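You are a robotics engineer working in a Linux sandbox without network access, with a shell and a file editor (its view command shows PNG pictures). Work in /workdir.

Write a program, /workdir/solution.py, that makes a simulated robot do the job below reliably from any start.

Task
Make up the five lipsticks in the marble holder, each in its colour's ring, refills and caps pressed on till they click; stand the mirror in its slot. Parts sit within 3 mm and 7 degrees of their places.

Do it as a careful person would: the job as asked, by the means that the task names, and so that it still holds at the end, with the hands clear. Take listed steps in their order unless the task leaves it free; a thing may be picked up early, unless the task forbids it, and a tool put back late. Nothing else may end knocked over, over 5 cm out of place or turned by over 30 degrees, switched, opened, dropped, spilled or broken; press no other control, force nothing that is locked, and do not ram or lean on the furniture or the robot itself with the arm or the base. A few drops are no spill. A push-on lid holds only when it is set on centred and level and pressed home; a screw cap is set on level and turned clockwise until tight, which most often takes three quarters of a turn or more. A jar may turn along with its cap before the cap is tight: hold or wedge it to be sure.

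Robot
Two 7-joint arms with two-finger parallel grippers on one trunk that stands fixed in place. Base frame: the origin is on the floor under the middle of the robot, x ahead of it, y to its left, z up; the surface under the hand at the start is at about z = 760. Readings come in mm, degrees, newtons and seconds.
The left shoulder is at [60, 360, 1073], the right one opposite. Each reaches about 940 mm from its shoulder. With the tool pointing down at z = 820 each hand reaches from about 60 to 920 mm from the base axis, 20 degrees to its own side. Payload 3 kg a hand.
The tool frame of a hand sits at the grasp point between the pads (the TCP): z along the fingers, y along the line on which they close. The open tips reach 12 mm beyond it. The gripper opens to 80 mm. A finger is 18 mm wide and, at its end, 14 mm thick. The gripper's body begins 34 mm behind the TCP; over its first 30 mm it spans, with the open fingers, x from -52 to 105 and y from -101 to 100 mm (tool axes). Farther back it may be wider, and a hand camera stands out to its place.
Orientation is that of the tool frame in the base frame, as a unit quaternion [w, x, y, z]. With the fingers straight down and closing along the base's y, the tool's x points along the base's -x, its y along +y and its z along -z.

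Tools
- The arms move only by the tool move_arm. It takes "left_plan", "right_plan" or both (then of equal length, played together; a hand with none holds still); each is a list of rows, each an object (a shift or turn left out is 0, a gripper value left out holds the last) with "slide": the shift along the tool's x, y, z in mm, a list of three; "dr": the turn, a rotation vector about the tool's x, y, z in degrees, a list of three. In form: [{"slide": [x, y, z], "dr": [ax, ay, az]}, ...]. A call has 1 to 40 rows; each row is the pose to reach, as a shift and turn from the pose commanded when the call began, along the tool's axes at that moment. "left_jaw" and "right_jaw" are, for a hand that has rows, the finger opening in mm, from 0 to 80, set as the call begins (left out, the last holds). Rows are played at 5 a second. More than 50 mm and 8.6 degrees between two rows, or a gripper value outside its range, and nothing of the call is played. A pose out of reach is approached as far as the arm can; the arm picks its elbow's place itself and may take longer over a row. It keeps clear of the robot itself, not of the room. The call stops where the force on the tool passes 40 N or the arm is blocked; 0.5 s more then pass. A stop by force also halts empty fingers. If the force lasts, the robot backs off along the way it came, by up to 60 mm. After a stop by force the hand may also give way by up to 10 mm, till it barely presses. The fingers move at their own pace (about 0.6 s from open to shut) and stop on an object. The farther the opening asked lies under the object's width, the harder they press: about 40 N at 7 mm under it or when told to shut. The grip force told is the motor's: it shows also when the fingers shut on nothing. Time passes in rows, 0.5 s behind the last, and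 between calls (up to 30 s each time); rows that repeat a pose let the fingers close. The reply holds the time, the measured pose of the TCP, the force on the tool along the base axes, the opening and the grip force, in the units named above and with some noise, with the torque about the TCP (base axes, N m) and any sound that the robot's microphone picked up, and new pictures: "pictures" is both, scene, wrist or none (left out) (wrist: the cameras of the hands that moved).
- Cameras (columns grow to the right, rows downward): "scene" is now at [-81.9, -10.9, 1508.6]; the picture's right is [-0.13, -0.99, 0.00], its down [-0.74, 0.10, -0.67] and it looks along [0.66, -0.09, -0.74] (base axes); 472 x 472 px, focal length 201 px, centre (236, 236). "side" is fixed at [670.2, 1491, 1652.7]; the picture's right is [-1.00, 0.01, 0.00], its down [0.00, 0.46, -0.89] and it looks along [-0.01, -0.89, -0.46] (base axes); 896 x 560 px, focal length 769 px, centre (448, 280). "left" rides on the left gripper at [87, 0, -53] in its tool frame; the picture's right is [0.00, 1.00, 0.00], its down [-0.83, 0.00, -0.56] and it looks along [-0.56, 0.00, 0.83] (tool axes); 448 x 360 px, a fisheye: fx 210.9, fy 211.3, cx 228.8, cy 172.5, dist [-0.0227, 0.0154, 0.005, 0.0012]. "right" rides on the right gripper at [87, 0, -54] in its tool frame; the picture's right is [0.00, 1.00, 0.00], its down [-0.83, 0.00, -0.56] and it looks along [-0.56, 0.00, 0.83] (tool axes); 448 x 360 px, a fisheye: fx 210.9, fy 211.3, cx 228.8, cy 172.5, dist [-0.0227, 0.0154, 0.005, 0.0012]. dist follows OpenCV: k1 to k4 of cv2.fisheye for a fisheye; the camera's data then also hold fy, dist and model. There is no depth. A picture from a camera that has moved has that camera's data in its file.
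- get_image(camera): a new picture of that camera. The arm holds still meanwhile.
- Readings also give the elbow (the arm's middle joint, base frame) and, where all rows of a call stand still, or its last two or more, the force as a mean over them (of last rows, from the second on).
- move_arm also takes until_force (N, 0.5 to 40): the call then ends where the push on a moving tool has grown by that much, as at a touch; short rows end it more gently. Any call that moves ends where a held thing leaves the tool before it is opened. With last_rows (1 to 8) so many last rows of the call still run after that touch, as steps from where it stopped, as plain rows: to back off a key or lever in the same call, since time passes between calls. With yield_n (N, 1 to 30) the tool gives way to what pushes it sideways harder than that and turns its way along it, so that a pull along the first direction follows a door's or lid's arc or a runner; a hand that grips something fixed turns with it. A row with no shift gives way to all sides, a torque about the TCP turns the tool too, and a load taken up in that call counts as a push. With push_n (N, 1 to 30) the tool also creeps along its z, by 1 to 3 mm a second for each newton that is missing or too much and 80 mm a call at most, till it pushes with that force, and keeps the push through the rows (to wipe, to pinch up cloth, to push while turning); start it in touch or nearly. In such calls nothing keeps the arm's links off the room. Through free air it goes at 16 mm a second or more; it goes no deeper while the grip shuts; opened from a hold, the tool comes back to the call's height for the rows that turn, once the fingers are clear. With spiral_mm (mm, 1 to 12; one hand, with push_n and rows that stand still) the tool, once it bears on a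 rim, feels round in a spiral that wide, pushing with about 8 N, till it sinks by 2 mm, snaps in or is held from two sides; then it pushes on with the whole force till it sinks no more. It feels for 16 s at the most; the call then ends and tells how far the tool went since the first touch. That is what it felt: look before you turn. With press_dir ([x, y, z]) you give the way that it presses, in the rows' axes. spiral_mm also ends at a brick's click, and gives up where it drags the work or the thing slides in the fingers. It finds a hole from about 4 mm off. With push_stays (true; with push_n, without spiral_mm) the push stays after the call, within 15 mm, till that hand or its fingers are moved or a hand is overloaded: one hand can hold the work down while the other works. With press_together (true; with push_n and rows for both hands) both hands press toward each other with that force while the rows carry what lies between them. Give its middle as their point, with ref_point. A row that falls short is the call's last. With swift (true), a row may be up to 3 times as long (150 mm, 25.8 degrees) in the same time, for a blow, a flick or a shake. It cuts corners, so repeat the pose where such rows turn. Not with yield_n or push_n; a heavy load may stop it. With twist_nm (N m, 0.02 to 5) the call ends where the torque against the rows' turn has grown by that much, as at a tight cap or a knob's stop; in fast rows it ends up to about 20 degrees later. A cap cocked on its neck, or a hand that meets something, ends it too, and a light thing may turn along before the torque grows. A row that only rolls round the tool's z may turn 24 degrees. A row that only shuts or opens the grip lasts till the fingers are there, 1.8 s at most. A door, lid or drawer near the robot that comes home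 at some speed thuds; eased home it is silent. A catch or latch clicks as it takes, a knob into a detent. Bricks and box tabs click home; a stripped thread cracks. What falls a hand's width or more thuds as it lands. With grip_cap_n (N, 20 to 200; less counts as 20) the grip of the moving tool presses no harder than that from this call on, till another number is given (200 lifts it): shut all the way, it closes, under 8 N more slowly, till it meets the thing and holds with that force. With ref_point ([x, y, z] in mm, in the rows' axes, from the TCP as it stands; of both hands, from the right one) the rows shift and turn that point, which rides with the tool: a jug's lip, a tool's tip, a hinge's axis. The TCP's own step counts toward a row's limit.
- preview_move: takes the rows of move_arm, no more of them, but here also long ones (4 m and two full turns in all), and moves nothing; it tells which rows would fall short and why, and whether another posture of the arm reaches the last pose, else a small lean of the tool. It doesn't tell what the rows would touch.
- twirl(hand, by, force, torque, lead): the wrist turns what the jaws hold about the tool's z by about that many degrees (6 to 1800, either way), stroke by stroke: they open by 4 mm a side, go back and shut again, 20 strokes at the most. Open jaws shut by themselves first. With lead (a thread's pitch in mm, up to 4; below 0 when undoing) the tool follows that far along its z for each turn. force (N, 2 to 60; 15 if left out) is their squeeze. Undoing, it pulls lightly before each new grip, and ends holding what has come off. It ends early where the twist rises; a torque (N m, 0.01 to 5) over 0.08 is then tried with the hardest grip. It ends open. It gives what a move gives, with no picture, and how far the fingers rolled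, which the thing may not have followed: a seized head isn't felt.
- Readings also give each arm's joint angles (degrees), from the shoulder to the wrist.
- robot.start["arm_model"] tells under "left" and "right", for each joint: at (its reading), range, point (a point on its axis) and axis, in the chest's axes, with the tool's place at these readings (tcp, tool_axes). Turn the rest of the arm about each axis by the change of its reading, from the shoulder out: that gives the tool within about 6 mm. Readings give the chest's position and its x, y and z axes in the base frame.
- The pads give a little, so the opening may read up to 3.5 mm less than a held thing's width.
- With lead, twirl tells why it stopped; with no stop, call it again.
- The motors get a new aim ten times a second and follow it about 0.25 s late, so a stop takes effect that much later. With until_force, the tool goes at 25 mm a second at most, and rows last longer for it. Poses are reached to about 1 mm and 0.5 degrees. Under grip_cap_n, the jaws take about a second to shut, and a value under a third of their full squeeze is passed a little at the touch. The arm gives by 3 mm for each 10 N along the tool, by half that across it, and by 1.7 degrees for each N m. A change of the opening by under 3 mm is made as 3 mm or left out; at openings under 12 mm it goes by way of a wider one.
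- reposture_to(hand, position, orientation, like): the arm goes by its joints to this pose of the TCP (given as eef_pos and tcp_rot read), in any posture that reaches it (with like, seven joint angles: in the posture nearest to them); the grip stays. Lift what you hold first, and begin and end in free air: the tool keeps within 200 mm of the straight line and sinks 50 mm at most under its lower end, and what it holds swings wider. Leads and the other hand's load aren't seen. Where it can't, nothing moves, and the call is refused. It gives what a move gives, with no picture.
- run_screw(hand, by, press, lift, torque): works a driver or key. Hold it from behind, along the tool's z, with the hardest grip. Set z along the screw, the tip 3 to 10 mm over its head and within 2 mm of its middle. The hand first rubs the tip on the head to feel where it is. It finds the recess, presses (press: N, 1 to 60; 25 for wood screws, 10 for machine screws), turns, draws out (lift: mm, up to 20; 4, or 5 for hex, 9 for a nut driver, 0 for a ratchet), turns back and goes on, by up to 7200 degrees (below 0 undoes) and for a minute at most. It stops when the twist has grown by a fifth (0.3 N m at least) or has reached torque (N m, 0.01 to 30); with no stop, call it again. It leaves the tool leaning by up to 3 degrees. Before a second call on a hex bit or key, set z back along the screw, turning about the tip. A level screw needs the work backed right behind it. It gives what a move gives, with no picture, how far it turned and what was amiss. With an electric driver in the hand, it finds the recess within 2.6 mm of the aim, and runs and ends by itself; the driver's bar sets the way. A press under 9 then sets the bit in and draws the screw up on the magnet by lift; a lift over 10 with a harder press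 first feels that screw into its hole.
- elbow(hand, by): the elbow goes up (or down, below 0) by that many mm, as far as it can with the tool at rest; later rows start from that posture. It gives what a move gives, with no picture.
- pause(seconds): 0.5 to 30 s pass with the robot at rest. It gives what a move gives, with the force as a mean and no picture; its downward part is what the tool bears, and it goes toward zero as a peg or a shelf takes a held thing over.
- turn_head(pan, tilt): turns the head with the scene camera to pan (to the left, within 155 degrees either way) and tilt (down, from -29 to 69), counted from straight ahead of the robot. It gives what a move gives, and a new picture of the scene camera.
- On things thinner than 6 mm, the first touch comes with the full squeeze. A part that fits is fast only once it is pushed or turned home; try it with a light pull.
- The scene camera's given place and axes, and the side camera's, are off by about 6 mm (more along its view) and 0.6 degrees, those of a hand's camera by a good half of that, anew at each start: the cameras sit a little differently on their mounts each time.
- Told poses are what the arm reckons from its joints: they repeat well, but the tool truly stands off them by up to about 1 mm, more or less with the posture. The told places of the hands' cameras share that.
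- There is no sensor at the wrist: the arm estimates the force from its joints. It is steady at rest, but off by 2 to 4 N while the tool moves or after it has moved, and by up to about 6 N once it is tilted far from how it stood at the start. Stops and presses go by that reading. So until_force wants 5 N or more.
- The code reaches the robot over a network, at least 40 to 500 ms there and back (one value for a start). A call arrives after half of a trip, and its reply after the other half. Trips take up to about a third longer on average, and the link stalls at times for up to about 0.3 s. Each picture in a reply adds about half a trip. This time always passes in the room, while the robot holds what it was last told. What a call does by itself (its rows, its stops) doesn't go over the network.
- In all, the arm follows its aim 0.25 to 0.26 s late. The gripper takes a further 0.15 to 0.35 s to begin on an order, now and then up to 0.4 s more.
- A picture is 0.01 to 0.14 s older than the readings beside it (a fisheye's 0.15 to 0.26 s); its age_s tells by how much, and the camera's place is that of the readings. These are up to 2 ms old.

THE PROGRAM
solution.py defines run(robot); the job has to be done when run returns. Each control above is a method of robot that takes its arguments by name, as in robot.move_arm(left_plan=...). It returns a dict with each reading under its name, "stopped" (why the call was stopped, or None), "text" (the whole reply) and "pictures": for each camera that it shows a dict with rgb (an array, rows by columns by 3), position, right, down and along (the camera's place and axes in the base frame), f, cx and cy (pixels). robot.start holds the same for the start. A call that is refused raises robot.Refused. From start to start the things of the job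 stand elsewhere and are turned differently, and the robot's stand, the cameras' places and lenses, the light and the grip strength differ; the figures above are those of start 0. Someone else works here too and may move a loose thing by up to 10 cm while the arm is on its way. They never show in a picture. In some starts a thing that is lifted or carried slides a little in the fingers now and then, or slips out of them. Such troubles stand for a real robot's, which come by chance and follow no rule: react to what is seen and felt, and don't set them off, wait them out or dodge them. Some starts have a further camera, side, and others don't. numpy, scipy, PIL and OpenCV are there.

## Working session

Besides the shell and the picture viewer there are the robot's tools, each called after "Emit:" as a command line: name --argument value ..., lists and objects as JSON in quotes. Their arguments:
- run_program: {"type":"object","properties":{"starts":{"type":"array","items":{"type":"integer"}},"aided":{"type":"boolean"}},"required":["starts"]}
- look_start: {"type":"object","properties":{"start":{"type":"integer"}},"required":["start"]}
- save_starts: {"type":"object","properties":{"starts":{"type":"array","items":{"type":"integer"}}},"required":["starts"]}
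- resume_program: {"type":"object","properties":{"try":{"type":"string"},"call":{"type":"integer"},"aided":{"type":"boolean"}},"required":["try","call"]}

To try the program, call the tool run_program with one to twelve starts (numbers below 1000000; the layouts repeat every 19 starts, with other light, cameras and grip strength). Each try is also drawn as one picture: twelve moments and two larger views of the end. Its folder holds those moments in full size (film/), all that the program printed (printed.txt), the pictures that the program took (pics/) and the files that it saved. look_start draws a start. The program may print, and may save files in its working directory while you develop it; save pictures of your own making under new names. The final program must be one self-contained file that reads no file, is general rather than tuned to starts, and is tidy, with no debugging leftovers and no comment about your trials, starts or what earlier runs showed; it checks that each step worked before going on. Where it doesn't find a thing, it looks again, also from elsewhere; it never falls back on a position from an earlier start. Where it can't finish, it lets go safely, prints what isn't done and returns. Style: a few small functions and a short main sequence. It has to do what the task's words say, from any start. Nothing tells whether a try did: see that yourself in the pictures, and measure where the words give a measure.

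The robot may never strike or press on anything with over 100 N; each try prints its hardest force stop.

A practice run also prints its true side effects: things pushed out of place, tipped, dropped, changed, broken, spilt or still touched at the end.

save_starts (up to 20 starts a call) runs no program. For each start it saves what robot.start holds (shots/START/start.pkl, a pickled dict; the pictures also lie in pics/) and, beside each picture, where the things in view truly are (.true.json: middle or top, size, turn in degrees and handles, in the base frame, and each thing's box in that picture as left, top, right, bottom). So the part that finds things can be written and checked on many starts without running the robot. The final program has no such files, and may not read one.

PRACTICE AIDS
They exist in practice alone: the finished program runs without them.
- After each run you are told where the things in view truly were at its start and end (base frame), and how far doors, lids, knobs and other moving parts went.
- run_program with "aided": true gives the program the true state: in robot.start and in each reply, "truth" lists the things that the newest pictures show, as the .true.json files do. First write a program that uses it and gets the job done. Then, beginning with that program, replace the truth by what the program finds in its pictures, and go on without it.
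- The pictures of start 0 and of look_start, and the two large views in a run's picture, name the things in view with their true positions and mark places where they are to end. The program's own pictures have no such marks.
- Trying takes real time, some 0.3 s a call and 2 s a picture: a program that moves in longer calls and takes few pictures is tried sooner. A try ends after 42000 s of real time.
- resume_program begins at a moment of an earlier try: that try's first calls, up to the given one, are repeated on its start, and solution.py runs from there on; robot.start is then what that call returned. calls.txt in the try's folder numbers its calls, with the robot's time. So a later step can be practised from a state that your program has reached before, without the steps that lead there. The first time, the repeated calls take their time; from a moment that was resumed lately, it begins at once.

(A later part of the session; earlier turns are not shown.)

```bash
cd /workdir; cat src/e_scene.py src/f_arm.py
```

```text
# ---------------------------------------------------------------- the scene

HOLDER_HALF = np.array([117.5, 42.5])
VOXEL = 4.0
PLOT = grid(np.arange(160, 1000, VOXEL), np.arange(-800, 720, VOXEL), [0])[:, :, 0]
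LEVELS = np.arange(TABLE + 3, 1100, 2 * VOXEL)
FAR = 15.0


def bare_floor(view, trays):
    """The pixels that show the table, a tray or a known thing."""
    rays = view.eye.rays @ view.axes
    spots = view.origin + rays * (TABLE - view.origin[2]) / np.minimum(rays[..., 2:], -0.05)
    wood = (np.linalg.norm(cv2.GaussianBlur(view.chroma, (0, 0), 1) - WOOD, axis=-1) < 0.08) & (view.valid > 0)
    wood &= view.light > np.median(view.light[wood]) - 0.4
    return view.valid * np.any([wood, view.free == 0] + [depth_in(tray, spots) > -5 for tray in trays], 0)


def clutter_heights(views, cells, trays):
    """How high unknown things may reach over each cell: up to where the views see the floor past them."""
    masks = [np.dstack([view.valid, bare_floor(view, trays)]) for view in views]
    seen, free = np.moveaxis([sum(view.sample(mask, at_level(cells, z)) for view, mask in zip(views, masks))
                              for z in LEVELS[LEVELS < 1040]], -1, 0)
    solid, height = free < 0.4 + 0.12 * seen, LEVELS[:len(seen), None, None] - TABLE
    rooted = ndimage.binary_opening(solid & (np.cumsum(~solid, 0) <= 2) & (seen > 0.5), np.ones((2, 2, 2)))
    rooted = np.max(rooted * height, 0) * rooted[0]
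    # Tall things may overhang within their footprint, low ones are flatter than their outlines allow,
    # and of mirror-like things only the top shows.
    nearby = ndimage.grey_dilation(ndimage.grey_opening(rooted, 3), (5, 21))
    inside = VOXEL * ndimage.distance_transform_edt(rooted > 0)
    rooted = np.where(nearby > 130, np.minimum(nearby, 4 * rooted), rooted - np.minimum(inside, 0.6 * rooted))
    tops = ndimage.binary_opening(solid & (seen > 3.5) & (height < 100), np.ones((1, 3, 3)))
    beside_tall = ndimage.maximum_filter(rooted, 21) > 200
    return np.maximum(rooted, np.max(tops * height, 0) * ~beside_tall * ~ndimage.binary_dilation(inside > 6, iterations=2))


class Scene:
    """What is known of the things on the table."""

    def __init__(self):
        self.holder = self.middle = self.mirror = None
        self.trays, self.stands = {}, {}
        self.parts, self.placed, self.tried = [], [], []
        self.heights, self.clutter = np.zeros(PLOT.shape[:2]), np.full((len(LEVELS), *PLOT.shape[:2]), FAR)

    def side_of(self, point):
        return "left" if point[1] > self.middle[1] else "right"

    def due(self, kind):
        """The colours whose lipsticks need a part of this kind next."""
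        return [colour for colour in COLOURS if sum(name[1] == colour for name in self.placed) == list(PROFILES).index(kind)]

    def seat(self, kind, colour):
        """The part as it is to sit in the holder."""
        ring = place(self.holder, RINGS)[list(COLOURS).index(colour)]
        return Part(kind, colour, at_height(ring, SEATS[kind] + PROFILES[kind][-1][1] / 2), UP)

    def hide_fixtures(self, views):
        """Leave the holder, what sits in it and the mirror out of these views."""
        for view in views:
            view.free = view.valid.copy()
            hide(view, place(self.holder, grid([-112, 112], [-32, 12], [HOLDER_TOP]).reshape(-1, 3)))
            if self.mirror is not None:
                hide(view, mirror_outline(self.mirror, TRAY_FLOOR))
        for kind, colour in self.placed:
            hide_part(views, self.seat(kind, colour), 2)

    def map_clutter(self, views, sign):
        """Renew the map of all other things on one side of the table."""
        for view in views:
            hide(view, place(self.holder, grid(*[[-h - 2, h + 2] for h in HOLDER_HALF], [TABLE, HOLDER_TOP]).reshape(-1, 3)))
        for part in self.parts:
            hide_part(views, part, 3)
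        side = sign * (PLOT[0, :, 1] - self.middle[1]) > 0
        self.heights[:, side] = clutter_heights(views, PLOT[:, side], self.trays.values())
        self.heights *= np.all([depth_in(tray, PLOT) < -6 for tray in self.trays.values()], 0)
        self.heights *= PLOT[..., 0] > min(tray[0] for tray in self.trays.values()) - TRAY_HALF[0] - 45
        self.heights *= depth_in(self.holder, PLOT, HOLDER_HALF) < -12
        solid = LEVELS[:, None, None] - TABLE <= np.where(self.heights > 150, 285, self.heights)
        size = [2 * VOXEL, VOXEL, VOXEL]
        self.clutter = ndimage.distance_transform_edt(~solid, size) - ndimage.distance_transform_edt(solid, size)

    def clutter_gap(self, points):
        index = (points - PLOT[0, 0] - LEVELS[0] * UP) / [VOXEL, VOXEL, 2 * VOXEL]
        return ndimage.map_coordinates(self.clutter, np.moveaxis(index[..., [2, 0, 1]], -1, 0), order=1, mode="nearest")

    def blocks(self):
        """The upright fixtures: pose, half sizes, corner radius and top of each."""
        yield self.holder, HOLDER_HALF, 0, HOLDER_TOP
        for side, tray in self.trays.items():
            yield from ((at_height(spot, 0), (9, 9), 9, STAND_TOP) for spot in place(tray, self.stands[side]))
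        if self.mirror is not None:
            yield self.mirror, (MIRROR_HALF, 2.5), 0, TRAY_FLOOR + MIRROR_HEIGHT
            yield self.mirror, (45, 9), 0, TRAY_FLOOR + 16

    def gap(self, points, without=None):
        """The distance of these points from the nearest known thing above the floor, up to FAR."""
        flat = points.reshape(-1, 3)
        gaps = np.full(len(flat), FAR)

        def add(centre, reach, top, gap):
            near = np.flatnonzero(flat[:, 2] < top + FAR)
            near = near[np.hypot(*(flat[near, :2] - centre[:2]).T) < reach + FAR]
            gaps[near] = np.minimum(gaps[near], gap(flat[near]))
        for tray in self.trays.values():
            add(tray, 150, TRAY_RIM, lambda p: beyond(abs(depth_in(tray, p) - 2) - 2, p[:, 2] - TRAY_RIM))
        for pose, half, corner, top in self.blocks():
            add(pose, np.hypot(*half), top, lambda p: beyond(-depth_in(pose, p, half, corner), p[:, 2] - top))
        for part in self.parts + [self.seat(*name) for name in self.placed]:
            if part is not without:
                add(part.centre, 30, part.centre[2] + half_height(part.kind, part.axis[2]), part.gap)
        return gaps.reshape(points.shape[:-1])

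    def identify(self, kind):
        """The loose parts of one kind, by the colour that each must have."""
        colours = [colour for colour in COLOURS if (kind, colour) not in self.placed]
        parts = [part for part in self.parts if part.kind == kind]

        def misfit(part, colour):
            hue = (bearing(part.chroma) - bearing(COLOURS[colour])) / 9
            purity = np.log(max(part.chroma[0], 0.01) / (COLOURS[colour][0] + 0.04)) / 0.16
            doubt = max(1 - part.quality / (0.4 if abs(part.axis[2]) > 0.9 else 0.6), 0)
            return hue ** 2 + purity ** 2 + 25 * doubt
        cost = [[misfit(part, colour) for part in parts] + [18] * 5 for colour in colours]
        found = {colours[i]: parts[j] for i, j in zip(*linear_sum_assignment(cost)) if j < len(parts)}
        for colour, part in found.items():
            part.colour = colour
        return found


# ---------------------------------------------------------------- the arms

TOOL = (np.zeros(3), np.eye(3))
REACH = 760.0


def attitude(yaw, lean=(0, 0)):
    """The tool's axes: fingers down but leaning toward the base's x and y; at yaw 0 the camera is on the robot's side."""
    return turn([lean[1], -lean[0], 0]) @ turn([0, 0, yaw]) @ np.diag([-1.0, 1, -1])


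def lean_of(direction):
    return unit(direction[:2]) * np.degrees(np.arctan2(np.hypot(*direction[:2]), -direction[2]))


def yaw_and_lean(axes):
    lean = lean_of(axes[:, 2])
    return -bearing(attitude(0, lean).T @ axes[:, 0]), lean


def angle_between(axes, other):
    return np.degrees(Rotation.from_matrix(axes.T @ other).magnitude())


class Arm:
    """One arm, moved along straight lines, with its wrist camera and what it holds (in the tool frame)."""

    def __init__(self, robot, side):
        self.robot, self.side, self.sign = robot, side, 1 if side == "left" else -1
        self.shoulder = np.array([60, 360 * self.sign, 1073.0])
        self.eye, self.held, self.clicked = Eye(), None, False
        self.read(robot.start)

    def read(self, reply):
        w, x, y, z = reply[f"{self.side}_tcp_rot"]
        self.reply, self.opening = reply, reply[f"{self.side}_opening"]
        self.position = np.array(reply[f"{self.side}_eef_pos"], float)
        self.axes = Rotation.from_quat([x, y, z, w]).as_matrix()
        self.force = np.array(reply.get(f"{self.side}_mean force", reply[f"{self.side}_contact_force"]), float)
        self.clicked |= "snap" in str(reply.get("heard"))

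    @property
    def pose(self):
        return self.position, self.axes

    @property
    def load(self):
        """The held part in the base frame."""
        return self.held.carried(TOOL, self.pose)

    def centred(self, part):
        """A part in the tool frame, once the fingers have shut on it."""
        held = part.carried(self.pose, TOOL)
        return replace(held, centre=held.centre * [1, 0, 1], axis=unit(held.axis * [1, 0, 1]))

    def wrist_turn(self, position, yaw):
        """The yaw in the middle of the wrist's range at a position, and how far this yaw is from it."""
        middle = bearing(position - self.shoulder) - 45 * self.sign
        return middle, (yaw - middle + 180) % 360 - 180

    def overreach(self, positions, axes):
        """How far the wrist would be beyond easy reach in these poses."""
        return np.linalg.norm(positions - 210 * axes[..., 2] - self.shoulder, axis=-1) - REACH

    def within_reach(self, position, axes):
        return position - max(self.overreach(position, axes), 0) * unit(at_level(position - self.shoulder, 0))

    def lift_elbow(self):
        if abs(self.reply[f"{self.side}_joint angles"][2]) > 25:
            self.read(self.robot.elbow(hand=self.side, by=200))

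    def path(self, start, end, step):
        """Poses from one pose to another, with the wrist turning the way that its range allows."""
        (yaw0, lean0), (yaw1, lean1) = yaw_and_lean(start[1]), yaw_and_lean(end[1])
        yaw0, yaw1 = sum(self.wrist_turn(start[0], yaw0)), sum(self.wrist_turn(end[0], yaw1))
        if abs((yaw1 - yaw0 + 180) % 360 - 180) < 8:
            yaw1 = yaw0 + (yaw1 - yaw0 + 180) % 360 - 180
        turned = np.hypot(yaw1 - yaw0, np.linalg.norm(lean1 - lean0))
        count = int(np.ceil(max(np.linalg.norm(end[0] - start[0]) / step, turned / 8, 1)))
        return [(start[0] + t * (end[0] - start[0]), attitude(yaw0 + t * (yaw1 - yaw0), lean0 + t * (lean1 - lean0)))
                for t in np.arange(1, count + 1) / count]

    def plan(self, poses):
        return {f"{self.side}_plan": [{"slide": list(self.axes.T @ (position - self.position)),
                                       "dr": list(Rotation.from_matrix(self.axes.T @ axes).as_rotvec(degrees=True))}
                                      for position, axes in poses]}

    def move(self, position=None, axes=None, step=35, hold=0, jaw=None, **options):
        """Go straight to a pose. True if nothing stopped the hand."""
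        end = (self.position if position is None else np.array(position, float), self.axes if axes is None else axes)
        poses = self.path(self.pose, end, step) + [end] * hold
        if jaw is not None:
            options[f"{self.side}_jaw"] = float(np.clip(jaw, 0, 80))
        for first in range(0, len(poses), 40):
            self.read(self.robot.move_arm(**self.plan(poses[first:first + 40]), **options))
            if self.reply["stopped"]:
                return False
        return True

    def go(self, position=None, axes=None, **options):
        """Move through free air, and make sure that the hand got there."""
        position, axes = self.position if position is None else position, self.axes if axes is None else axes
        for _ in range(2):
            if not self.move(position, axes, **options):
                raise Trouble(f"the {self.side} hand was stopped: {self.reply['stopped']}")
            if np.linalg.norm(self.position - position) < 6 and angle_between(self.axes, axes) < 3:
                return
        raise Trouble(f"the {self.side} hand fell short")

    def shift(self, vector, step=35, **options):
        return self.move(self.position + vector, step=step, **options)

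    def set_jaw(self, opening):
        self.move(hold=4, jaw=opening)

    def reaches(self, *poses):
        """Whether the arm can go through these poses from where it is."""
        stops = [self.pose, *poses]
        path = [pose for a, b in zip(stops, stops[1:]) for pose in self.path(a, b, 45)[::-3][::-1]]
        return "every row is in reach" in self.robot.preview_move(**self.plan(path))["text"]

    def view(self):
        view = View(self.reply["pictures"][self.side], self.eye, self.opening)
        if self.held:
            hide_part([view], self.load, 3)
        return view

    def look(self, position=None, axes=None, jaw=None):
        self.go(position, axes, hold=2, jaw=jaw, pictures="wrist")
        return self.view()
```

```bash
cd /workdir; cat src/g_plan.py src/h_survey.py
```

```text
# ---------------------------------------------------------------- planning

def mirrored(points):
    return np.vstack([points, np.multiply(points, [1, -1, 1])])


# The hand's outline in the tool frame; a finger's y counts from its pad.
FINGER = np.vstack([grid([-9, -4.5, 0, 4.5, 9], [0, 3.5, 7, 10.5, 14], [12]).reshape(-1, 3),
                    grid([-9, 9], [0, 7], [5, -2, -9, -17, -25]).reshape(-1, 3),
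                    [(x, y, z) for x in (-9, 0, 9) for y, z in ((14, 6), (14, -1), (14, -8), (21, -16), (28, -25))]])
BODY = np.vstack([[(k * x, y, z) for x, z in ((0, -35), (15, -35), (23, -55), (30, -75)) for k in (-1, 1) if x or k > 0
                   for y in np.linspace(-101, 101, 25)],
                  grid([-52, -44, -36, -28], [-16, -8, 0, 8, 16], [-44]).reshape(-1, 3),
                  [(x, y, z) for x, z in ((50, -74), (63, -68), (75, -60), (84, -54), (93, -48), (99, -57), (105, -66),
                                          (96, -86), (-52, -64), (-52, -84)) for y in (-14, 0, 14)],
                  grid([-25, 25], [-101, 101], [-100]).reshape(-1, 3),
                  np.vstack([52 * CIRCLE[::3] - z * UP for z in range(107, 300, 30)])])
WRIST = np.vstack([68 * CIRCLE[::3] + z * UP for z in (-45, 0, 45)])
PAD = grid([-9, 9], [0], [-8, 12]).reshape(-1, 3)
# The stretch of each part that takes a grip, and the height that parts the giving fingers from the taking ones.
GRIPS = {"case": (0, 30, 20), "refill": (9, 28, 18), "cap": (0, 54, 28)}


GOOD, FAIR, POOR = -3.0, -4.5, -8.0


@dataclass
class Plan:
    """What an arm is to do with a part: take it to go 'in', be 'passed' on or be 'moved', or have it 'pushed'."""
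    arm: Arm
    part: Part
    use: str
    score: float
    position: np.ndarray = None
    axes: np.ndarray = None
    opening: float = 0.0
    row: np.ndarray = None
    stroke: np.ndarray = None


def in_base(positions, axes, local):
    return positions[..., None, :] + local @ np.swapaxes(axes, -1, -2)


def fingers(openings):
    return mirrored(FINGER) + np.multiply.outer(openings, mirrored(0 * FINGER + [0, 0.5, 0]))


def body_room(scene, arm, positions, axes):
    """For each pose, the room left around the gripper's body, its camera and the wrist."""
    points = in_base(positions, axes, BODY)
    joint = positions - 210 * axes[..., 2]
    wrist = (joint + 88 * unit(at_level(arm.shoulder - joint, 0)))[..., None, :] + WRIST
    known = np.minimum(scene.gap(points), points[..., 2] - TRAY_FLOOR).min(-1)
    return np.minimum(known, scene.clutter_gap(np.concatenate([points, wrist], -2)).min(-1) - 2) - 3


def finger_room(scene, positions, axes, openings, without=None):
    points = in_base(positions, axes, fingers(openings))
    floor = points[..., 2] - floor_at(scene.trays.values(), positions)[..., None]
    return np.minimum.reduce([scene.gap(points, without), scene.clutter_gap(points) + 3, floor + 0.7]).min(-1)


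def grasp_poses(part, rows):
    """Tool poses for rows of: spin about the part's axis, pitch from along it, height on it, offset across it."""
    first = unit(np.cross(part.axis, [0, 1, 0] if abs(part.axis[2]) > 0.9 else UP))
    spun = np.column_stack([first, np.cross(part.axis, first), part.axis]) @ turn(rows[:, :1] * UP)
    axes = spun @ turn(rows[:, 1:2] * [0, 1, 0]) @ attitude(0)
    return part.point(rows[:, 2]) + rows[:, 3:4] * spun[..., 0], axes


def reaching_pitch(scene, arm, part):
    """The slant in the fingers that a part needs for this arm to reach its place with the hand leaning."""
    return np.clip(0.35 * arm.overreach(scene.seat(part.kind, part.colour).centre + 60 * UP, attitude(0)), 0, 20)


def posture_score(scene, arm, part, positions, axes):
    """How well these poses at a part suit the arm; those that failed there before count less."""
    lean = np.degrees(np.arccos(np.clip(-axes[:, 2, 2], -1, 1)))
    twist = abs(arm.wrist_turn(part.centre, bearing(-axes[..., 0].T))[1])
    excess = [lean - 32, twist + 0.8 * lean - 150, arm.overreach(positions, axes) / 10]
    repeats = sum(np.einsum("nij,ij->n", axes, other) > 2.94 for spot, other in scene.tried
                  if np.linalg.norm(spot - part.centre) < 8)
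    return -(lean / 25) ** 2 - (twist / 170) ** 4 - 2.5 * repeats - 2 * np.maximum(excess, 0).sum(0)


def grip_score(scene, arm, part, use, rows):
    """How good these grips are in free air."""
    positions, axes = grasp_poses(part, rows)
    low, high, split = GRIPS[part.kind]
    line = (part.point(np.arange(low + 0.5, high)) - positions[:, None]) @ axes
    bite = ramp(np.minimum(9 - abs(line[..., 0]), 10 - abs(line[..., 2] - 2)), -2, 4).sum(-1)
    pad = (in_base(positions, axes, PAD) - part.point(0)) @ part.axis
    excess = [10 * (1.5 - bite)]
    if use == "in":
        excess += [abs(rows[:, 1]) - 24, 5 * (abs(rows[:, 3]) - 0.5), 5 * (split - pad.min(-1)), 5 * (5 - bite),
                   reaching_pitch(scene, arm, part) - abs(rows[:, 1])]
    if use == "passed":
        excess += [rows[:, 1] + 88, -160 - rows[:, 1], 5 * (pad.max(-1) - split + 1), 5 * (3.5 - bite)]
    return posture_score(scene, arm, part, positions, axes) + 1.5 * np.log(np.clip(bite, 0.1, 12) / 12) \
        - 2 * np.maximum(excess, 0).sum(0)


def room_score(scene, arm, part, rows):
    """How clear of other things the hand stays as it comes to these grips and shuts."""
    positions, axes = grasp_poses(part, rows)
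    play = np.clip(rows[:, 4], 1, 6)
    near = np.minimum.reduce([finger_room(scene, positions, axes, 0 * play + 2 * part.radius, part)] +
                             [finger_room(scene, positions - back * axes[..., 2], axes, 2 * (part.radius + play), part)
                              for back in (0, 8, 18)])
    wide = np.minimum(*(body_room(scene, arm, positions - back * axes[..., 2], axes) for back in (0, 20)))
    return -risk(near / 1.3) - risk(wide / 4) - risk(play / 1.3) - 0.02 * abs(rows[:, 4] - play)


def risk(room):
    return 4 * np.exp(-np.maximum(room, 0)) + 8 * np.maximum(-room, 0)


def plan_grasp(scene, arm, part, use, like=None):
    """The best grasp of a part for a use, or the best one near an earlier grasp."""
    def score(rows):
        return grip_score(scene, arm, part, use, rows) + room_score(scene, arm, part, rows)
    pitch, offset = {"in": ((-24, 24), 0.5), "passed": ((-160, -88), 14), "moved": ((-180, 180), 14)}[use]
    rows = np.random.default_rng(0).uniform([0, pitch[0], -5, -offset, 1.5], [360, pitch[1], part.length + 5, offset, 5], (60000, 5))
    axes = grasp_poses(part, rows)[1]
    alike = np.einsum("nij,ij->n", axes, like.axes) > 2.8 if like else True
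    rows = rows[np.argsort(~((axes[:, 2, 2] < -0.84) & alike), kind="stable")[:400 if like else 6000]]
    rows = rows[np.argsort(grip_score(scene, arm, part, use, rows) < -6, kind="stable")[:350]]
    starts = [*rows[np.argsort(-score(rows))[:3]], *([like.row] if like else [])]
    row, best = max((refine(score, start, [5, 4, 2, min(offset, 1.5), 0.7], 9, 20) for start in starts), key=lambda fit: fit[1])
    positions, axes = grasp_poses(part, row[None])
    return Plan(arm, part, use, best, positions[0], axes[0], 2 * (part.radius + np.clip(row[4], 1, 6)), row)


def push_poses(part, way, quarter, caged, rows):
    """Tool poses and the opening for a push with a finger's edge, the other finger standing guard if caged.

    The rows hold the turn from square, two leans, and the edge's place: above the axis, behind and beside the part.
    """
    low, high, _ = GRIPS[part.kind]
    middle, extent = (part.centre, part.length / 2) if abs(way @ part.axis) > 0.5 else (part.point((low + high) / 2), part.radius)
    square = attitude(bearing(way) + 90 * quarter)
    axes = turn(rows[:, :3] * [1, 1, 0]) @ turn(rows[:, 2:3] * UP) @ square
    opening = caged * (2 * extent + 10)
    edge = way @ square * [9, -opening / 2 if caged else 14, 0] + 12 * UP
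    spots = middle + rows[:, 3:4] * UP - (extent + rows[:, 4:5]) * way + rows[:, 5:] * np.cross(UP, way)
    return spots - axes @ edge, axes, opening


def push_score(scene, arm, part, way, length, style, rows):
    positions, axes, opening = push_poses(part, way, *style, rows)
    stops = [positions + t * way for t in np.linspace(0, length + 3, 2 + int(length / 14))]
    near = np.minimum.reduce([finger_room(scene, stop, axes, opening, part) for stop in stops]
                             + [finger_room(scene, positions + z * UP, axes, opening) for z in (0, 8)])
    wide = np.minimum.reduce([body_room(scene, arm, stop, axes) for stop in stops[::-2] + stops[:1]])
    sliding = abs(way @ part.axis) > 0.5
    excess = [rows[:, 3] - (2.5 if sliding else 0.5 * part.radius), abs(rows[:, 5]) - 4, (abs(rows[:, 2]) - (5 if sliding else 20)) / 4]
    return posture_score(scene, arm, part, positions, axes) - risk(near / 1.3) - risk(wide / 4) \
        - 1.5 * np.maximum(excess, 0).sum(0) - 0.05 * rows[:, 4] - 0.5 * (not style[1])


def plan_stroke(scene, arm, part, way, length):
    """The best way to push a lying part so far; it may roll toward the table's edge only between the fingers."""
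    guarded = abs(way @ part.axis) < 0.5 and way[0] < -0.3 and floor_at(scene.trays.values(), part.centre) < TRAY_FLOOR
    styles = [(1, True), (3, True)] + [(quarter, False) for quarter in range(4) if not guarded]
    rows = np.random.default_rng(0).uniform([-30, -30, -5, -4, 2, -4], [30, 30, 5, 6, 9, 4], (40, 6)) * np.linspace(0.2, 1, 40)[:, None] ** [1, 1, 1, 0, 0, 1]
    scores = {style: push_score(scene, arm, part, way, length, style, rows) for style in styles}
    fits = [(*refine(lambda rows: push_score(scene, arm, part, way, length, style, rows), rows[scores[style].argmax()],
                     [5, 5, 3, 1.2, 1.2, 1.5], 8, 20), style) for style in sorted(styles, key=lambda s: -scores[s].max())[:2]]
    row, score, style = max(fits, key=lambda fit: fit[1])
    positions, axes, opening = push_poses(part, way, *style, row[None])
    return Plan(arm, part, "pushed", score, positions[0], axes[0], opening, row, (length + row[4]) * way)


def plan_push(scene, arm, part):
    """The best push, along or across its axis, that brings a lying part to where it can be grasped."""
    plans, points = [Plan(arm, part, "pushed", -np.inf)], np.vstack(outline(part, 0))
    front = min(place(scene.trays[arm.side], [[-TRAY_HALF[0], 0, 0]])[0, 0] - 28, part.centre[0])
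    least = np.minimum(np.minimum(scene.gap(points, part), scene.clutter_gap(points) + 6), 0.5) - 1
    others = copy.copy(scene)
    others.parts = [other for other in scene.parts if other is not part]
    for way in heading(bearing(part.axis) + np.arange(0, 360, 90)):
        goal = (-np.inf, 0)
        for length in (12, 18, 26, 36, 48, 62, 80):
            swept = points + np.multiply.outer(np.arange(2, length + 3, 3), way)[:, None]
            blocked = (np.minimum(scene.gap(swept, part), scene.clutter_gap(swept) + 6) < least.min()).any()
            if blocked or goal[0] > -2 or (part.centre + length * way)[0] < front:
                break
            moved = replace(part, centre=part.centre + length * way)
            goal = max(goal, (plan_grasp(others, arm, moved, "moved").score - length / 80, length))
        if goal[1]:
            plans.append(plan_stroke(scene, arm, part, way, goal[1]))
            plans[-1].score += max(min(goal[0] + 2.5, 0), -4)
    return max(plans, key=lambda plan: plan.score)


def plan_seating(scene, arm):
    """The hand's pose that holds its part in its place in the holder."""
    held, yaws = arm.held, np.arange(-180, 180, 5.0)
    axes = np.array([attitude(yaw) for yaw in yaws]) @ turn([0, np.degrees(np.arctan2(held.axis[0], -held.axis[2])), 0])
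    positions = scene.seat(held.kind, held.colour).centre - axes @ held.centre
    askew = abs((yaws - scene.holder[2] + 90) % 180 - 90)
    twist = abs(arm.wrist_turn(positions[0], yaws)[1])
    cost = askew / 20 + np.maximum(askew - 45, 0) + twist / 100 + np.maximum(twist - 130, 0) \
        + np.maximum(arm.overreach(positions + 60 * UP, axes), 0) / 5
    return positions[cost.argmin()], axes[cost.argmin()]


def plan_rest(scene, arm):
    """The hand's pose that sets the held part down on a tray, clear of all and good to take from there."""
    held, tray, rng = arm.held, scene.trays[arm.side], np.random.default_rng(0)
    pitch = np.degrees(np.arctan2(held.axis[0], -held.axis[2]))
    lean = turn([0, (pitch + 45) % 90 - 45, 0])
    options = []
    for x, y, yaw in rng.uniform([-60, -90, -180], [60, 90, 180], (250, 3)):
        axes = attitude(yaw) @ lean
        axis = axes @ held.axis
        part = replace(held, centre=place(tray, [[x, y, TRAY_FLOOR + half_height(held.kind, axis[2])]])[0], axis=axis)
        position = part.centre - axes @ held.centre
        room = min(scene.gap(np.vstack(outline(part, 10))).min(), body_room(scene, arm, position, axes),
                   finger_room(scene, position + 3 * UP, axes, 2 * part.radius + 12))
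        twist = max(abs(arm.wrist_turn(position, a)[1]) for a in (yaw, yaw if abs(axis[2]) > 0.7 else bearing(axis)))
        options.append((min(room, 4) - max(twist - 120, arm.overreach(position, axes), 0) - np.hypot(x, y) / 100, part, position, axes))
    options = sorted(options, key=lambda o: -o[0])[:5]
    use = "in" if options[0][1].axis[2] > 0.9 else "passed"
    return max(options, key=lambda o: o[0] + plan_grasp(scene, arm, o[1], use).score)[2:]


def choose(scene, arms, kind):
    """The plan for the next part of a kind: the first that is good, trying the shorter ways first."""
    parts = [part for colour, part in scene.identify(kind).items() if colour in scene.due(kind)]
    if not parts:
        raise Trouble(f"no {kind} shows")
    plans = []
    for use in ("taken", "moved", "pushed"):
        for part in parts:
            arm, upright = arms[scene.side_of(part.centre)], part.axis[2] > 0.9
            if use == "pushed":
                plans += [] if abs(part.axis[2]) > 0.7 else [plan_push(scene, arm, part)]
            else:
                plans.append(plan_grasp(scene, arm, part, use if use == "moved" else "in" if upright else "passed"))
            dbg('  option', str(part), plans[-1].use, plans[-1].score)
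            if plans[-1].score > GOOD:
                return plans[-1]
        if max(plan.score for plan in plans) > FAIR:
            break
    return max(plans, key=lambda plan: plan.score)


# ---------------------------------------------------------------- getting about and looking

TRANSIT, HIGH = 920.0, 1080.0
LOOKOUTS = [(540, 0, 1040), (430, 100, 1080), (650, 60, 1080)]
# Views as a shift from the holder (y toward the arm's side), a height and a yaw.
RING_VIEWS = [(0, 0, 990, 0), (0, 0, 890, 30), (0, 0, 890, -50), (0, 0, 890, -130)]
TRAY_VIEWS = [(60, 150, 980, -170), (60, 330, 1040, -170), (20, 270, 1000, -90), (70, 250, 980, 0),
              (70, 430, 1070, 0), (-40, 330, 1040, 0), (-40, 150, 980, 0), (0, 0, 990, 0)]


def clear_height(scene, arm, poses, least):
    """The lowest height at which the hand stays well clear of other things in all these poses."""
    positions, axes = (np.array(column) for column in zip(*poses))
    for z in np.arange(least, HIGH, 20):
        tips = in_base(at_level(positions, z), axes, mirrored(grid([0], [0, 50], [12, 45]).reshape(-1, 3)))
        if min(body_room(scene, arm, at_level(positions, z), axes).min(), scene.clutter_gap(tips).min() - 5) > 9:
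            return z
    return HIGH


def travel(scene, arm, position, axes, **options):
    """Go up, across and down to a pose, or to the lowest clear place above it."""
    position = at_height(position, clear_height(scene, arm, [(position, axes)], position[2]))
    way = [arm.pose, *arm.path(arm.pose, (position, axes), 25)]
    near = np.linalg.norm((position - arm.position)[:2]) < 15 and angle_between(arm.axes, axes) < 10
    z = 0 if near else clear_height(scene, arm, way, TRANSIT)
    if arm.position[2] < z - 5:
        arm.go(at_height(arm.position, z))
    if position[2] < z - 5:
        arm.go(at_height(position, z), axes)
    arm.go(position, axes, **options)


def look_from(scene, arm, position, axes):
    travel(scene, arm, arm.within_reach(position, axes), axes, jaw=None if arm.held else 80, hold=2, pictures="wrist")
    return arm.view()


def park(scene, arm):
    """Take the hand out of the other one's way."""
    spot = np.array([min(scene.middle[0], 600) - 20, arm.sign * max(arm.sign * scene.middle[1] + 330, 300), HIGH])
    if np.linalg.norm(arm.position - spot) > 20:
        travel(scene, arm, spot, attitude(-90 * arm.sign))
        arm.lift_elbow()


def tour(scene, arm, stops):
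    poses = [(at_height(scene.middle, z) + [x, arm.sign * y, 0], attitude(arm.sign * yaw)) for x, y, z, yaw in stops]
    return [arm.look(arm.within_reach(position, axes), axes) for position, axes in poses]


def find_holder(scene, arm):
    """Search for the holder from above."""
    views = []
    for spot in LOOKOUTS:
        arm.go(at_height(arm.position, max(arm.position[2], 1040)))
        views.append(arm.look(np.multiply(spot, [1, arm.sign, 1.0]), attitude(0)))
        holder, score = search_holder(views)
        dbg('search holder', holder, score)
        if score > 0.45:
            scene.holder = holder
            return
    raise Trouble("the holder doesn't show")


def calibrate_eye(scene, arm):
    """Learn how the arm's camera sits and how it sees white."""
    for _ in range(3):
        find_holder(scene, arm)
        scene.middle = scene.holder
        views = tour(scene, arm, RING_VIEWS)
        holder, misfit = calibrate(arm.eye, views, scene.holder)
        dbg('calibrated', holder, misfit, arm.eye.mount)
        if misfit < 0.5:
            arm.eye.white = marble_white(views[1:], holder)
            scene.holder, _ = calibrate(arm.eye, [View(view.picture, arm.eye, 80) for view in views], holder)
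            return
        arm.eye.mount = np.zeros(6)
    raise Trouble(f"the {arm.side} camera can't be calibrated")


def survey(scene, arm, reach=130):
    """Find anew the tray on the arm's side, the parts within reach of its rim, the mirror and all else."""
    arm.go(at_height(arm.position, max(arm.position[2], 980)), jaw=80)
    views = tour(scene, arm, TRAY_VIEWS)
    arm.go(at_height(arm.position, 1040))
    park(scene, arm)
    cells = grid(np.arange(250, 900, CELL), scene.middle[1] + np.sort(arm.sign * np.arange(0, 620, CELL)), [0])[:, :, 0]
    tray, score = search_tray(views, cells)
    dbg('tray', tray, score)
    if score > 0.3:
        scene.trays[arm.side] = tray
    mirror, score = search_mirror(views, cells)
    dbg('mirror', mirror, score)
    if score > 0.25:
        scene.mirror = mirror
    scene.hide_fixtures(views)
    scene.parts = [part for part in scene.parts if scene.side_of(part.centre) != arm.side]
    scene.parts += find_parts(views, cells, depth_in(tray, cells) > -reach, [tray])
    scene.stands[arm.side] = search_stands(views, tray)
    scene.map_clutter(views, arm.sign)
    for p in scene.parts:
        if scene.side_of(p.centre) == arm.side: dbg('   ', str(p), p.centre, p.axis, p.quality, p.chroma)


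def look_twice(scene, arm, position, axes):
    """Two views of what lies under a pose: one with the hand turned aside, the last one from the pose itself."""
    yaw = yaw_and_lean(axes)[0]
    aside = yaw - 80 * np.sign(arm.wrist_turn(position, yaw)[1] + 1e-6)
    return [look_from(scene, arm, at_height(position, max(position[2], 900)), attitude(aside)),
            look_from(scene, arm, position, axes)]


def sight_part(scene, views, part):
    """Renew the pose of a loose part from close views."""
    scene.hide_fixtures(views)
    for other in scene.parts:
        if other is not part:
            hide_part(views, other)
    rough = Patch(views, part.colour, part.centre, 2.0, 42).fit_resting(part, scene.trays.values(), 3)
    found = Patch(views, part.colour, rough.centre, 1.1).fit(rough, scene.trays.values())
    dbg('sight', str(part), found.centre, found.axis, 'moved', found.centre - part.centre, 'q', part.quality, found.quality)
    if found.quality < 0.28:
        raise Trouble(f"the {part} isn't where it was")
    part.centre, part.axis = found.centre, found.axis


def sight_holder(scene, arm, goal):
    """Renew the holder's pose from above the pose that goal gives for it."""
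    for _ in range(3):
        position, axes = goal()
        views = look_twice(scene, arm, at_height(position, TRANSIT), axes)
        for name in scene.placed:
            hide_part(views, scene.seat(*name), 1.5)
        holder, score = fit_holder(views, scene.holder)
        dbg('holder', holder, holder - scene.holder, score)
        if score > 0.45:
            scene.holder = holder
            return
        find_holder(scene, arm)
    raise Trouble("the holder doesn't show clearly")
```

```bash
cd /workdir; cat src/i_job.py; cat dev_tail.py run.sh lg.sh ed.py
```

```text
# ---------------------------------------------------------------- picking and passing

def hover_over(position, axes):
    return at_height(position - 30 * axes[:, 2], max(position[2] + 85, 875))


def feel_to(arm, position, slack, step=5):
    """Go on gently to a position; true if the hand comes that near to it before it meets something."""
    for _ in range(2):
        if arm.move(position, step=step, until_force=7) or np.linalg.norm(arm.position - position) < slack:
            return True
        if np.linalg.norm(arm.force) > 6:
            break
    return False


def rise(arm, back=0):
    """Draw the hand back along its fingers, then straight up."""
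    if back:
        arm.shift(-back * arm.axes[:, 2], 8)
    arm.move(at_height(arm.position, max(arm.position[2], TRANSIT)), step=20)


def holds(arm, part):
    return 2 * part.radius - 3.2 < arm.opening < 2 * part.radius + 1.5


def check_load(arm):
    if not holds(arm, arm.held):
        part, arm.held = arm.held, arm.held if arm.opening > 6 else None
        raise Trouble(f"the {part} slipped")


def reach_down(arm, position, axes, opening):
    """Bring the fingers down to a pose from above it, or back off where they meet something."""
    near = position - 22 * axes[:, 2]
    arm.go(at_height(near, min(arm.position[2], near[2] + 50)), axes, step=12, hold=1, jaw=opening)
    if not (feel_to(arm, near, 1) and feel_to(arm, position, 3, 2.5)):
        rise(arm, 8)
        raise Trouble("the fingers met something")


def pick(scene, arm, part, use, grasp):
    """Look closely at a part, take it and lift it."""
    sight_part(scene, look_twice(scene, arm, hover_over(grasp.position, grasp.axes), grasp.axes), part)
    grasp = plan_grasp(scene, arm, part, use, grasp)
    dbg('grasp', grasp.row, grasp.score, grasp.position, *yaw_and_lean(grasp.axes))
    if grasp.score < FAIR - 2 or not arm.reaches((grasp.position, grasp.axes)):
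        raise Trouble(f"the {part} can't be reached that way")
    reach_down(arm, grasp.position, grasp.axes, grasp.opening)
    arm.set_jaw(0)
    if not holds(arm, part):
        arm.set_jaw(grasp.opening)
        rise(arm, 22)
        raise Trouble(f"the fingers missed the {part}")
    arm.held = arm.centred(part)
    scene.parts.remove(part)
    rise(arm, 22)
    check_load(arm)


def sight_load(giver, taker, part):
    """The part in the giver's fingers as the taker's camera sees it from two sides."""
    spot, lean = part.point(part.length + 45), lean_of(-part.axis)
    views = [taker.look(spot, attitude(yaw, lean), 80) for yaw in (-90 * taker.sign, 0)]
    for view, finger in itertools.product(views, np.split(in_base(*giver.pose, fingers(giver.opening - 2)), 2)):
        hide(view, finger)
    found = Patch(views, part.colour, part.centre, 1.0).fit_free(part, np.eye(3), np.cross([giver.axes[:, 1]], part.axis))
    dbg('in giver', (found.centre - part.centre) @ giver.axes, (found.axis - part.axis) @ giver.axes, found.quality)
    if found.quality < 0.25:
        raise Trouble(f"the {part} doesn't show in the fingers")
    return found


def pass_over(scene, giver, taker):
    """Hand a part that is held by its lower end to the other hand, which takes it along its axis."""
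    lean = np.degrees(np.arccos(-giver.held.axis[2])) / 2
    spot = at_height(scene.middle * [1, 0.5, 1], 880 + 101 * np.sin(np.radians(lean)) - 35 * np.cos(np.radians(lean)))
    travel(scene, giver, spot, attitude(90 * taker.sign, (0, taker.sign * lean)))
    check_load(giver)
    part = giver.load
    travel(scene, taker, part.point(part.length + 110), attitude(-90 * taker.sign, lean_of(-part.axis)))
    part = sight_load(giver, taker, part)
    pad_top = ((in_base(*giver.pose, PAD) - part.point(0)) @ part.axis).max()
    tips = max(GRIPS[part.kind][2], pad_top + 1.5)
    if tips > GRIPS[part.kind][1] - 4:
        raise Trouble(f"the {part} sits too deep in the fingers")
    pitch = reaching_pitch(scene, taker, part)
    position = part.point(tips + 12 + 9 * np.sin(np.radians(pitch)))
    axes = attitude(0, lean_of(-part.axis)) @ turn([0, pitch, 0])
    taker.go(position + 45 * part.axis, axes, step=12, hold=1, jaw=2 * part.radius + 9)
    taker.move(position + 30 * part.axis, axes, step=8)
    arrived = feel_to(taker, position, 2, 4)
    if arrived:
        taker.set_jaw(0)
    if not (arrived and holds(taker, part)):
        taker.set_jaw(2 * part.radius + 9)
        taker.shift(70 * part.axis, 10)
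        raise Trouble(f"the {taker.side} hand didn't get the {part}")
    taker.held, giver.held = taker.centred(part), None
    giver.set_jaw(2 * part.radius + 16)
    giver.shift(-70 * giver.axes[:, 2], 15)
    park(scene, giver)


def put_down(scene, arm):
    """Set the held part down at a clear place on a tray."""
    position, axes = plan_rest(scene, arm)
    travel(scene, arm, at_height(position, TRANSIT), axes)
    arm.go(position + 55 * UP, axes, step=12)
    feel_to(arm, position + 4 * UP, 1)
    feel_to(arm, position - 2 * UP, 1, 1)
    scene.parts.append(arm.load)
    arm.set_jaw(arm.opening + 10)
    arm.held = None
    rise(arm, 22)


# ---------------------------------------------------------------- fitting

TAPS = sorted(grid(np.arange(-3, 4), np.arange(-2, 3), [0]).reshape(-1, 3) * 0.9, key=lambda t: np.hypot(t[0], 1.5 * t[1]))[:21]


def lower_into(arm, home, axes, depth):
    """Lower what the hand holds by the last depth to its home pose, tapping around where it meets a rim."""
    for z in (20, 13, 6):
        arm.go(home + (depth + z) * UP, axes, step=10)
    for tap, following in zip(TAPS, TAPS[1:]):
        arm.move(at_height(arm.position, home[2] - 3), step=1.5, until_force=7)
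        dbg('tap', tap, 'off', (arm.position - home) @ axes * [1, 1, -1])
        if arm.position[2] < home[2] + 4.5:
            return
        arm.shift(6 * UP, 3)
        arm.shift(at_level(axes @ (following - tap), 0))
    rise(arm)
    raise Trouble("it doesn't go in")


def press(arm):
    """Press down in steps until a click is heard, the force gets large or the fingers slide."""
    start, pressed = arm.position[2], 0
    while not arm.clicked and arm.force[2] < 30 and arm.position[2] > start - 4 and pressed < 20:
        arm.shift(-2.5 * UP, 1.5, hold=2)
        pressed += 2.5
    arm.shift(max(pressed - start + arm.position[2], 0) * UP, 4)
    return arm.clicked


def press_from_above(scene, arm, seat):
    """Press a cap home by its top, or a refill by its sleeve's shoulder, with the fingertips."""
    top, opening = (28, 13.5) if seat.kind == "refill" else (seat.length, 0)
    arm.shift((seat.point(top)[2] + 18 - arm.position[2]) * UP, 6)
    arm.set_jaw(opening)
    arm.shift(-8 * UP, 1.5, until_force=7)
    return press(arm)


def insert(scene, arm):
    """Put the held part into its place in the holder and press it home."""
    held = arm.held
    arm.lift_elbow()
    sight_holder(scene, arm, lambda: plan_seating(scene, arm))
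    check_load(arm)
    arm.clicked, seat = False, scene.seat(held.kind, held.colour)
    lower_into(arm, *plan_seating(scene, arm), {"case": 18, "refill": 10, "cap": 48}[held.kind])
    home = held.kind == "case" or press(arm)
    arm.set_jaw(arm.opening + 9)
    arm.held = None
    home = home or press_from_above(scene, arm, seat)
    rise(arm)
    view = arm.look(jaw=80)
    for name in scene.placed:
        if name[1] != held.colour:
            hide_part([view], scene.seat(*name))
    found = Patch([view], seat.colour, seat.centre, 1.1).rated(seat)
    dbg('seated', str(seat), home, found.quality)
    scene.placed.append((held.kind, held.colour))
    if not home:
        print(f"The {seat} is in its place but didn't click.")


def stand_mirror(scene, arm):
    def pose(frame, point, z):
        yaw = min(frame[2] + np.array([0, 180]), key=lambda yaw: abs(arm.wrist_turn(point, yaw)[1]))
        return at_height(point, z), attitude(yaw)

    def goal():
        return pose(scene.holder, place(scene.holder, [[0, SLOT_ROW, 0]])[0], HOLE_FLOOR + 77)
    mirror, score = fit_mirror(look_twice(scene, arm, *pose(scene.mirror, scene.mirror, TRANSIT)), scene.mirror)
    dbg('mirror', mirror, mirror - scene.mirror, score)
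    if score < 0.2:
        raise Trouble("the mirror isn't where it was")
    reach_down(arm, *pose(mirror, mirror, TRAY_FLOOR + 77), 20)
    arm.set_jaw(0)
    scene.mirror = None
    arm.shift(25 * UP, 4)
    travel(scene, arm, at_height(arm.position, 950), arm.axes)
    sight_holder(scene, arm, goal)
    lower_into(arm, *goal(), 18)
    arm.set_jaw(18)
    rise(arm)


# ---------------------------------------------------------------- the job

def fit_next(scene, arms, kind):
    arm, part, use, grasp = choose(scene, arms, kind)
    other = arms["left" if arm.side == "right" else "right"]
    dbg('==', str(part), use, arm.side, grasp.score)
    snapshot(scene, arms)
    if grasp.score < FAIR:
        return 'stuck'
    park(scene, other)
    try:
        pick(scene, arm, part, use, grasp)
    finally:
        scene.tried.append((part.centre, grasp.axes))
    if use == "moved":
        put_down(scene, arm)
    elif use == "passed":
        pass_over(scene, arm, other)
        insert(scene, other)
    else:
        insert(scene, arm)


def recover(scene, arms):
    """Empty both hands and look at everything anew."""
    for arm in sorted(arms.values(), key=lambda arm: arm.held is not None):
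        rise(arm)
        if arm.held and arm.opening > 6:
            put_down(scene, arm)
        arm.held = None
        park(scene, arm)
    for arm in arms.values():
        survey(scene, arm, 200)


def run(robot):
    scene, arms = Scene(), {side: Arm(robot, side) for side in ("left", "right")}
    for arm in arms.values():
        arm.go(at_height(arm.position, HIGH))
        arm.go(np.array([480, 330 * arm.sign, HIGH]), attitude(0))
    for arm in arms.values():
        calibrate_eye(scene, arm)
        survey(scene, arm)
    troubles = 0
    for kind in PROFILES:
        while scene.due(kind) and troubles < 5:
            try:
                if fit_next(scene, arms, kind):
                    break
            except Trouble as trouble:
                dbg('TROUBLE', trouble)
                troubles += 1
                recover(scene, arms)
    arm = arms[scene.side_of(scene.mirror)]
    park(scene, arms["left"])
    stand_mirror(scene, arm)
    park(scene, arm)
    print(len(scene.placed), 'placed', troubles, 'troubles')


# ---- development only
import pickle as _pickle, time as _time, traceback as _tb
np.set_printoptions(suppress=True, linewidth=200)
_LOG = open('log.txt', 'w')
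def dbg(*a):
    print(*[np.round(x, 2) if isinstance(x, (np.ndarray, float, np.floating)) else x for x in a], file=_LOG, flush=True)
class _Spy:
    def __init__(s, robot): s._r = robot; s.start = robot.start; s.Refused = robot.Refused; s.n = 0; s.pics = []
    def __getattr__(s, name):
        def call(**k):
            r = getattr(s._r, name)(**k); s.n += 1
            extra = [l for l in r['text'].split('\n') if l and not l.startswith(('left_', 'right_', 'chest', 'head', 'clock', 'left joints', 'right joints', 'pictures', 'stops so'))]
            o = {a: v for a, v in k.items() if 'plan' not in a and a != 'pictures'}
            line = [f'  #{s.n}', name if name != 'move_arm' else '', f"t{r.get('clock')}"]
            for side in ('left', 'right'):
                if (side + '_plan' in k or k.get('hand') == side) and side + '_eef_pos' in r:
                    line += [side[0], len(k.get(side + '_plan', [])), r[side + '_eef_pos'], 'F', r[side + '_contact_force'], 'w', r[side + '_opening'], r[side + '_finger_force'], 'q', np.round(r[side + '_joint angles']).astype(int)]
            for side, p in (r.get('pictures') or {}).items():
                s.pics.append(dict(p, side=side, call=s.n, opening=r.get(side + '_opening'), tcp=r.get(side + '_eef_pos'), rot=r.get(side + '_tcp_rot'))); line.append(f'pic{len(s.pics)-1}')
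            dbg(*line, o or '', *[e.replace('the force on the tool changed by as much as was asked; the commanded pose now lies on the row', 'touch')[:160] for e in extra])
            return r
        return call
def snapshot(scene, arms):
    d = {k: v for k, v in vars(scene).items() if k != 'clutter'}
    d['parts'] = [dict(vars(p)) for p in scene.parts]; d['heights'] = scene.heights.astype(np.float16)
    d['placed'] = list(scene.placed); d['tried'] = list(scene.tried); d['trays'] = dict(scene.trays)
    STATE.setdefault('scenes', []).append(d); dbg('snapshot', len(STATE['scenes']) - 1)
    for a in arms.values(): STATE[a.side] = (a.eye.mount, a.eye.white)
_run = run
STATE = {}
def run(robot):
    spy = _Spy(robot); t = _time.process_time()
    try: _run(spy)
    except Exception:
        dbg(_tb.format_exc()); print('CRASH', _tb.format_exc().splitlines()[-1])
    finally:
        dbg('cpu', _time.process_time() - t)
        _pickle.dump(dict(pics=spy.pics, state=STATE), open('dump.pkl', 'wb'))
#!/bin/sh
cd /workdir && cat src/*.py > sol.py && printf '\n\ndef dbg(*a): pass\nSTATE = {}\n' >> sol.py && cat src/*.py ${1:-/dev/null} dev_tail.py > solution.py && python3 -c "import sol"
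#!/bin/sh
# short log of a try: lg.sh 016_start6
grep -v '^  #\|^  File\|^    \|^  option\|^snapshot\|^search\|^calibrated\|^tray' runs/$1/log.txt | cut -c1-${2:-170}
def sub(f,a,b):
    s=open(f).read(); assert a in s,(f,a); open(f,'w').write(s.replace(a,b,1))
def between(f,a,b,new):
    s=open(f).read(); i=s.index(a); j=s.index(b,i) if b else len(s); open(f,'w').write(s[:i]+new+s[j:])
A,B,C,D,S,F,G,H,J=['/workdir/src/'+n+'.py' for n in 'a_base b_view c_holder d_things e_scene f_arm g_plan h_survey i_job'.split()]
```

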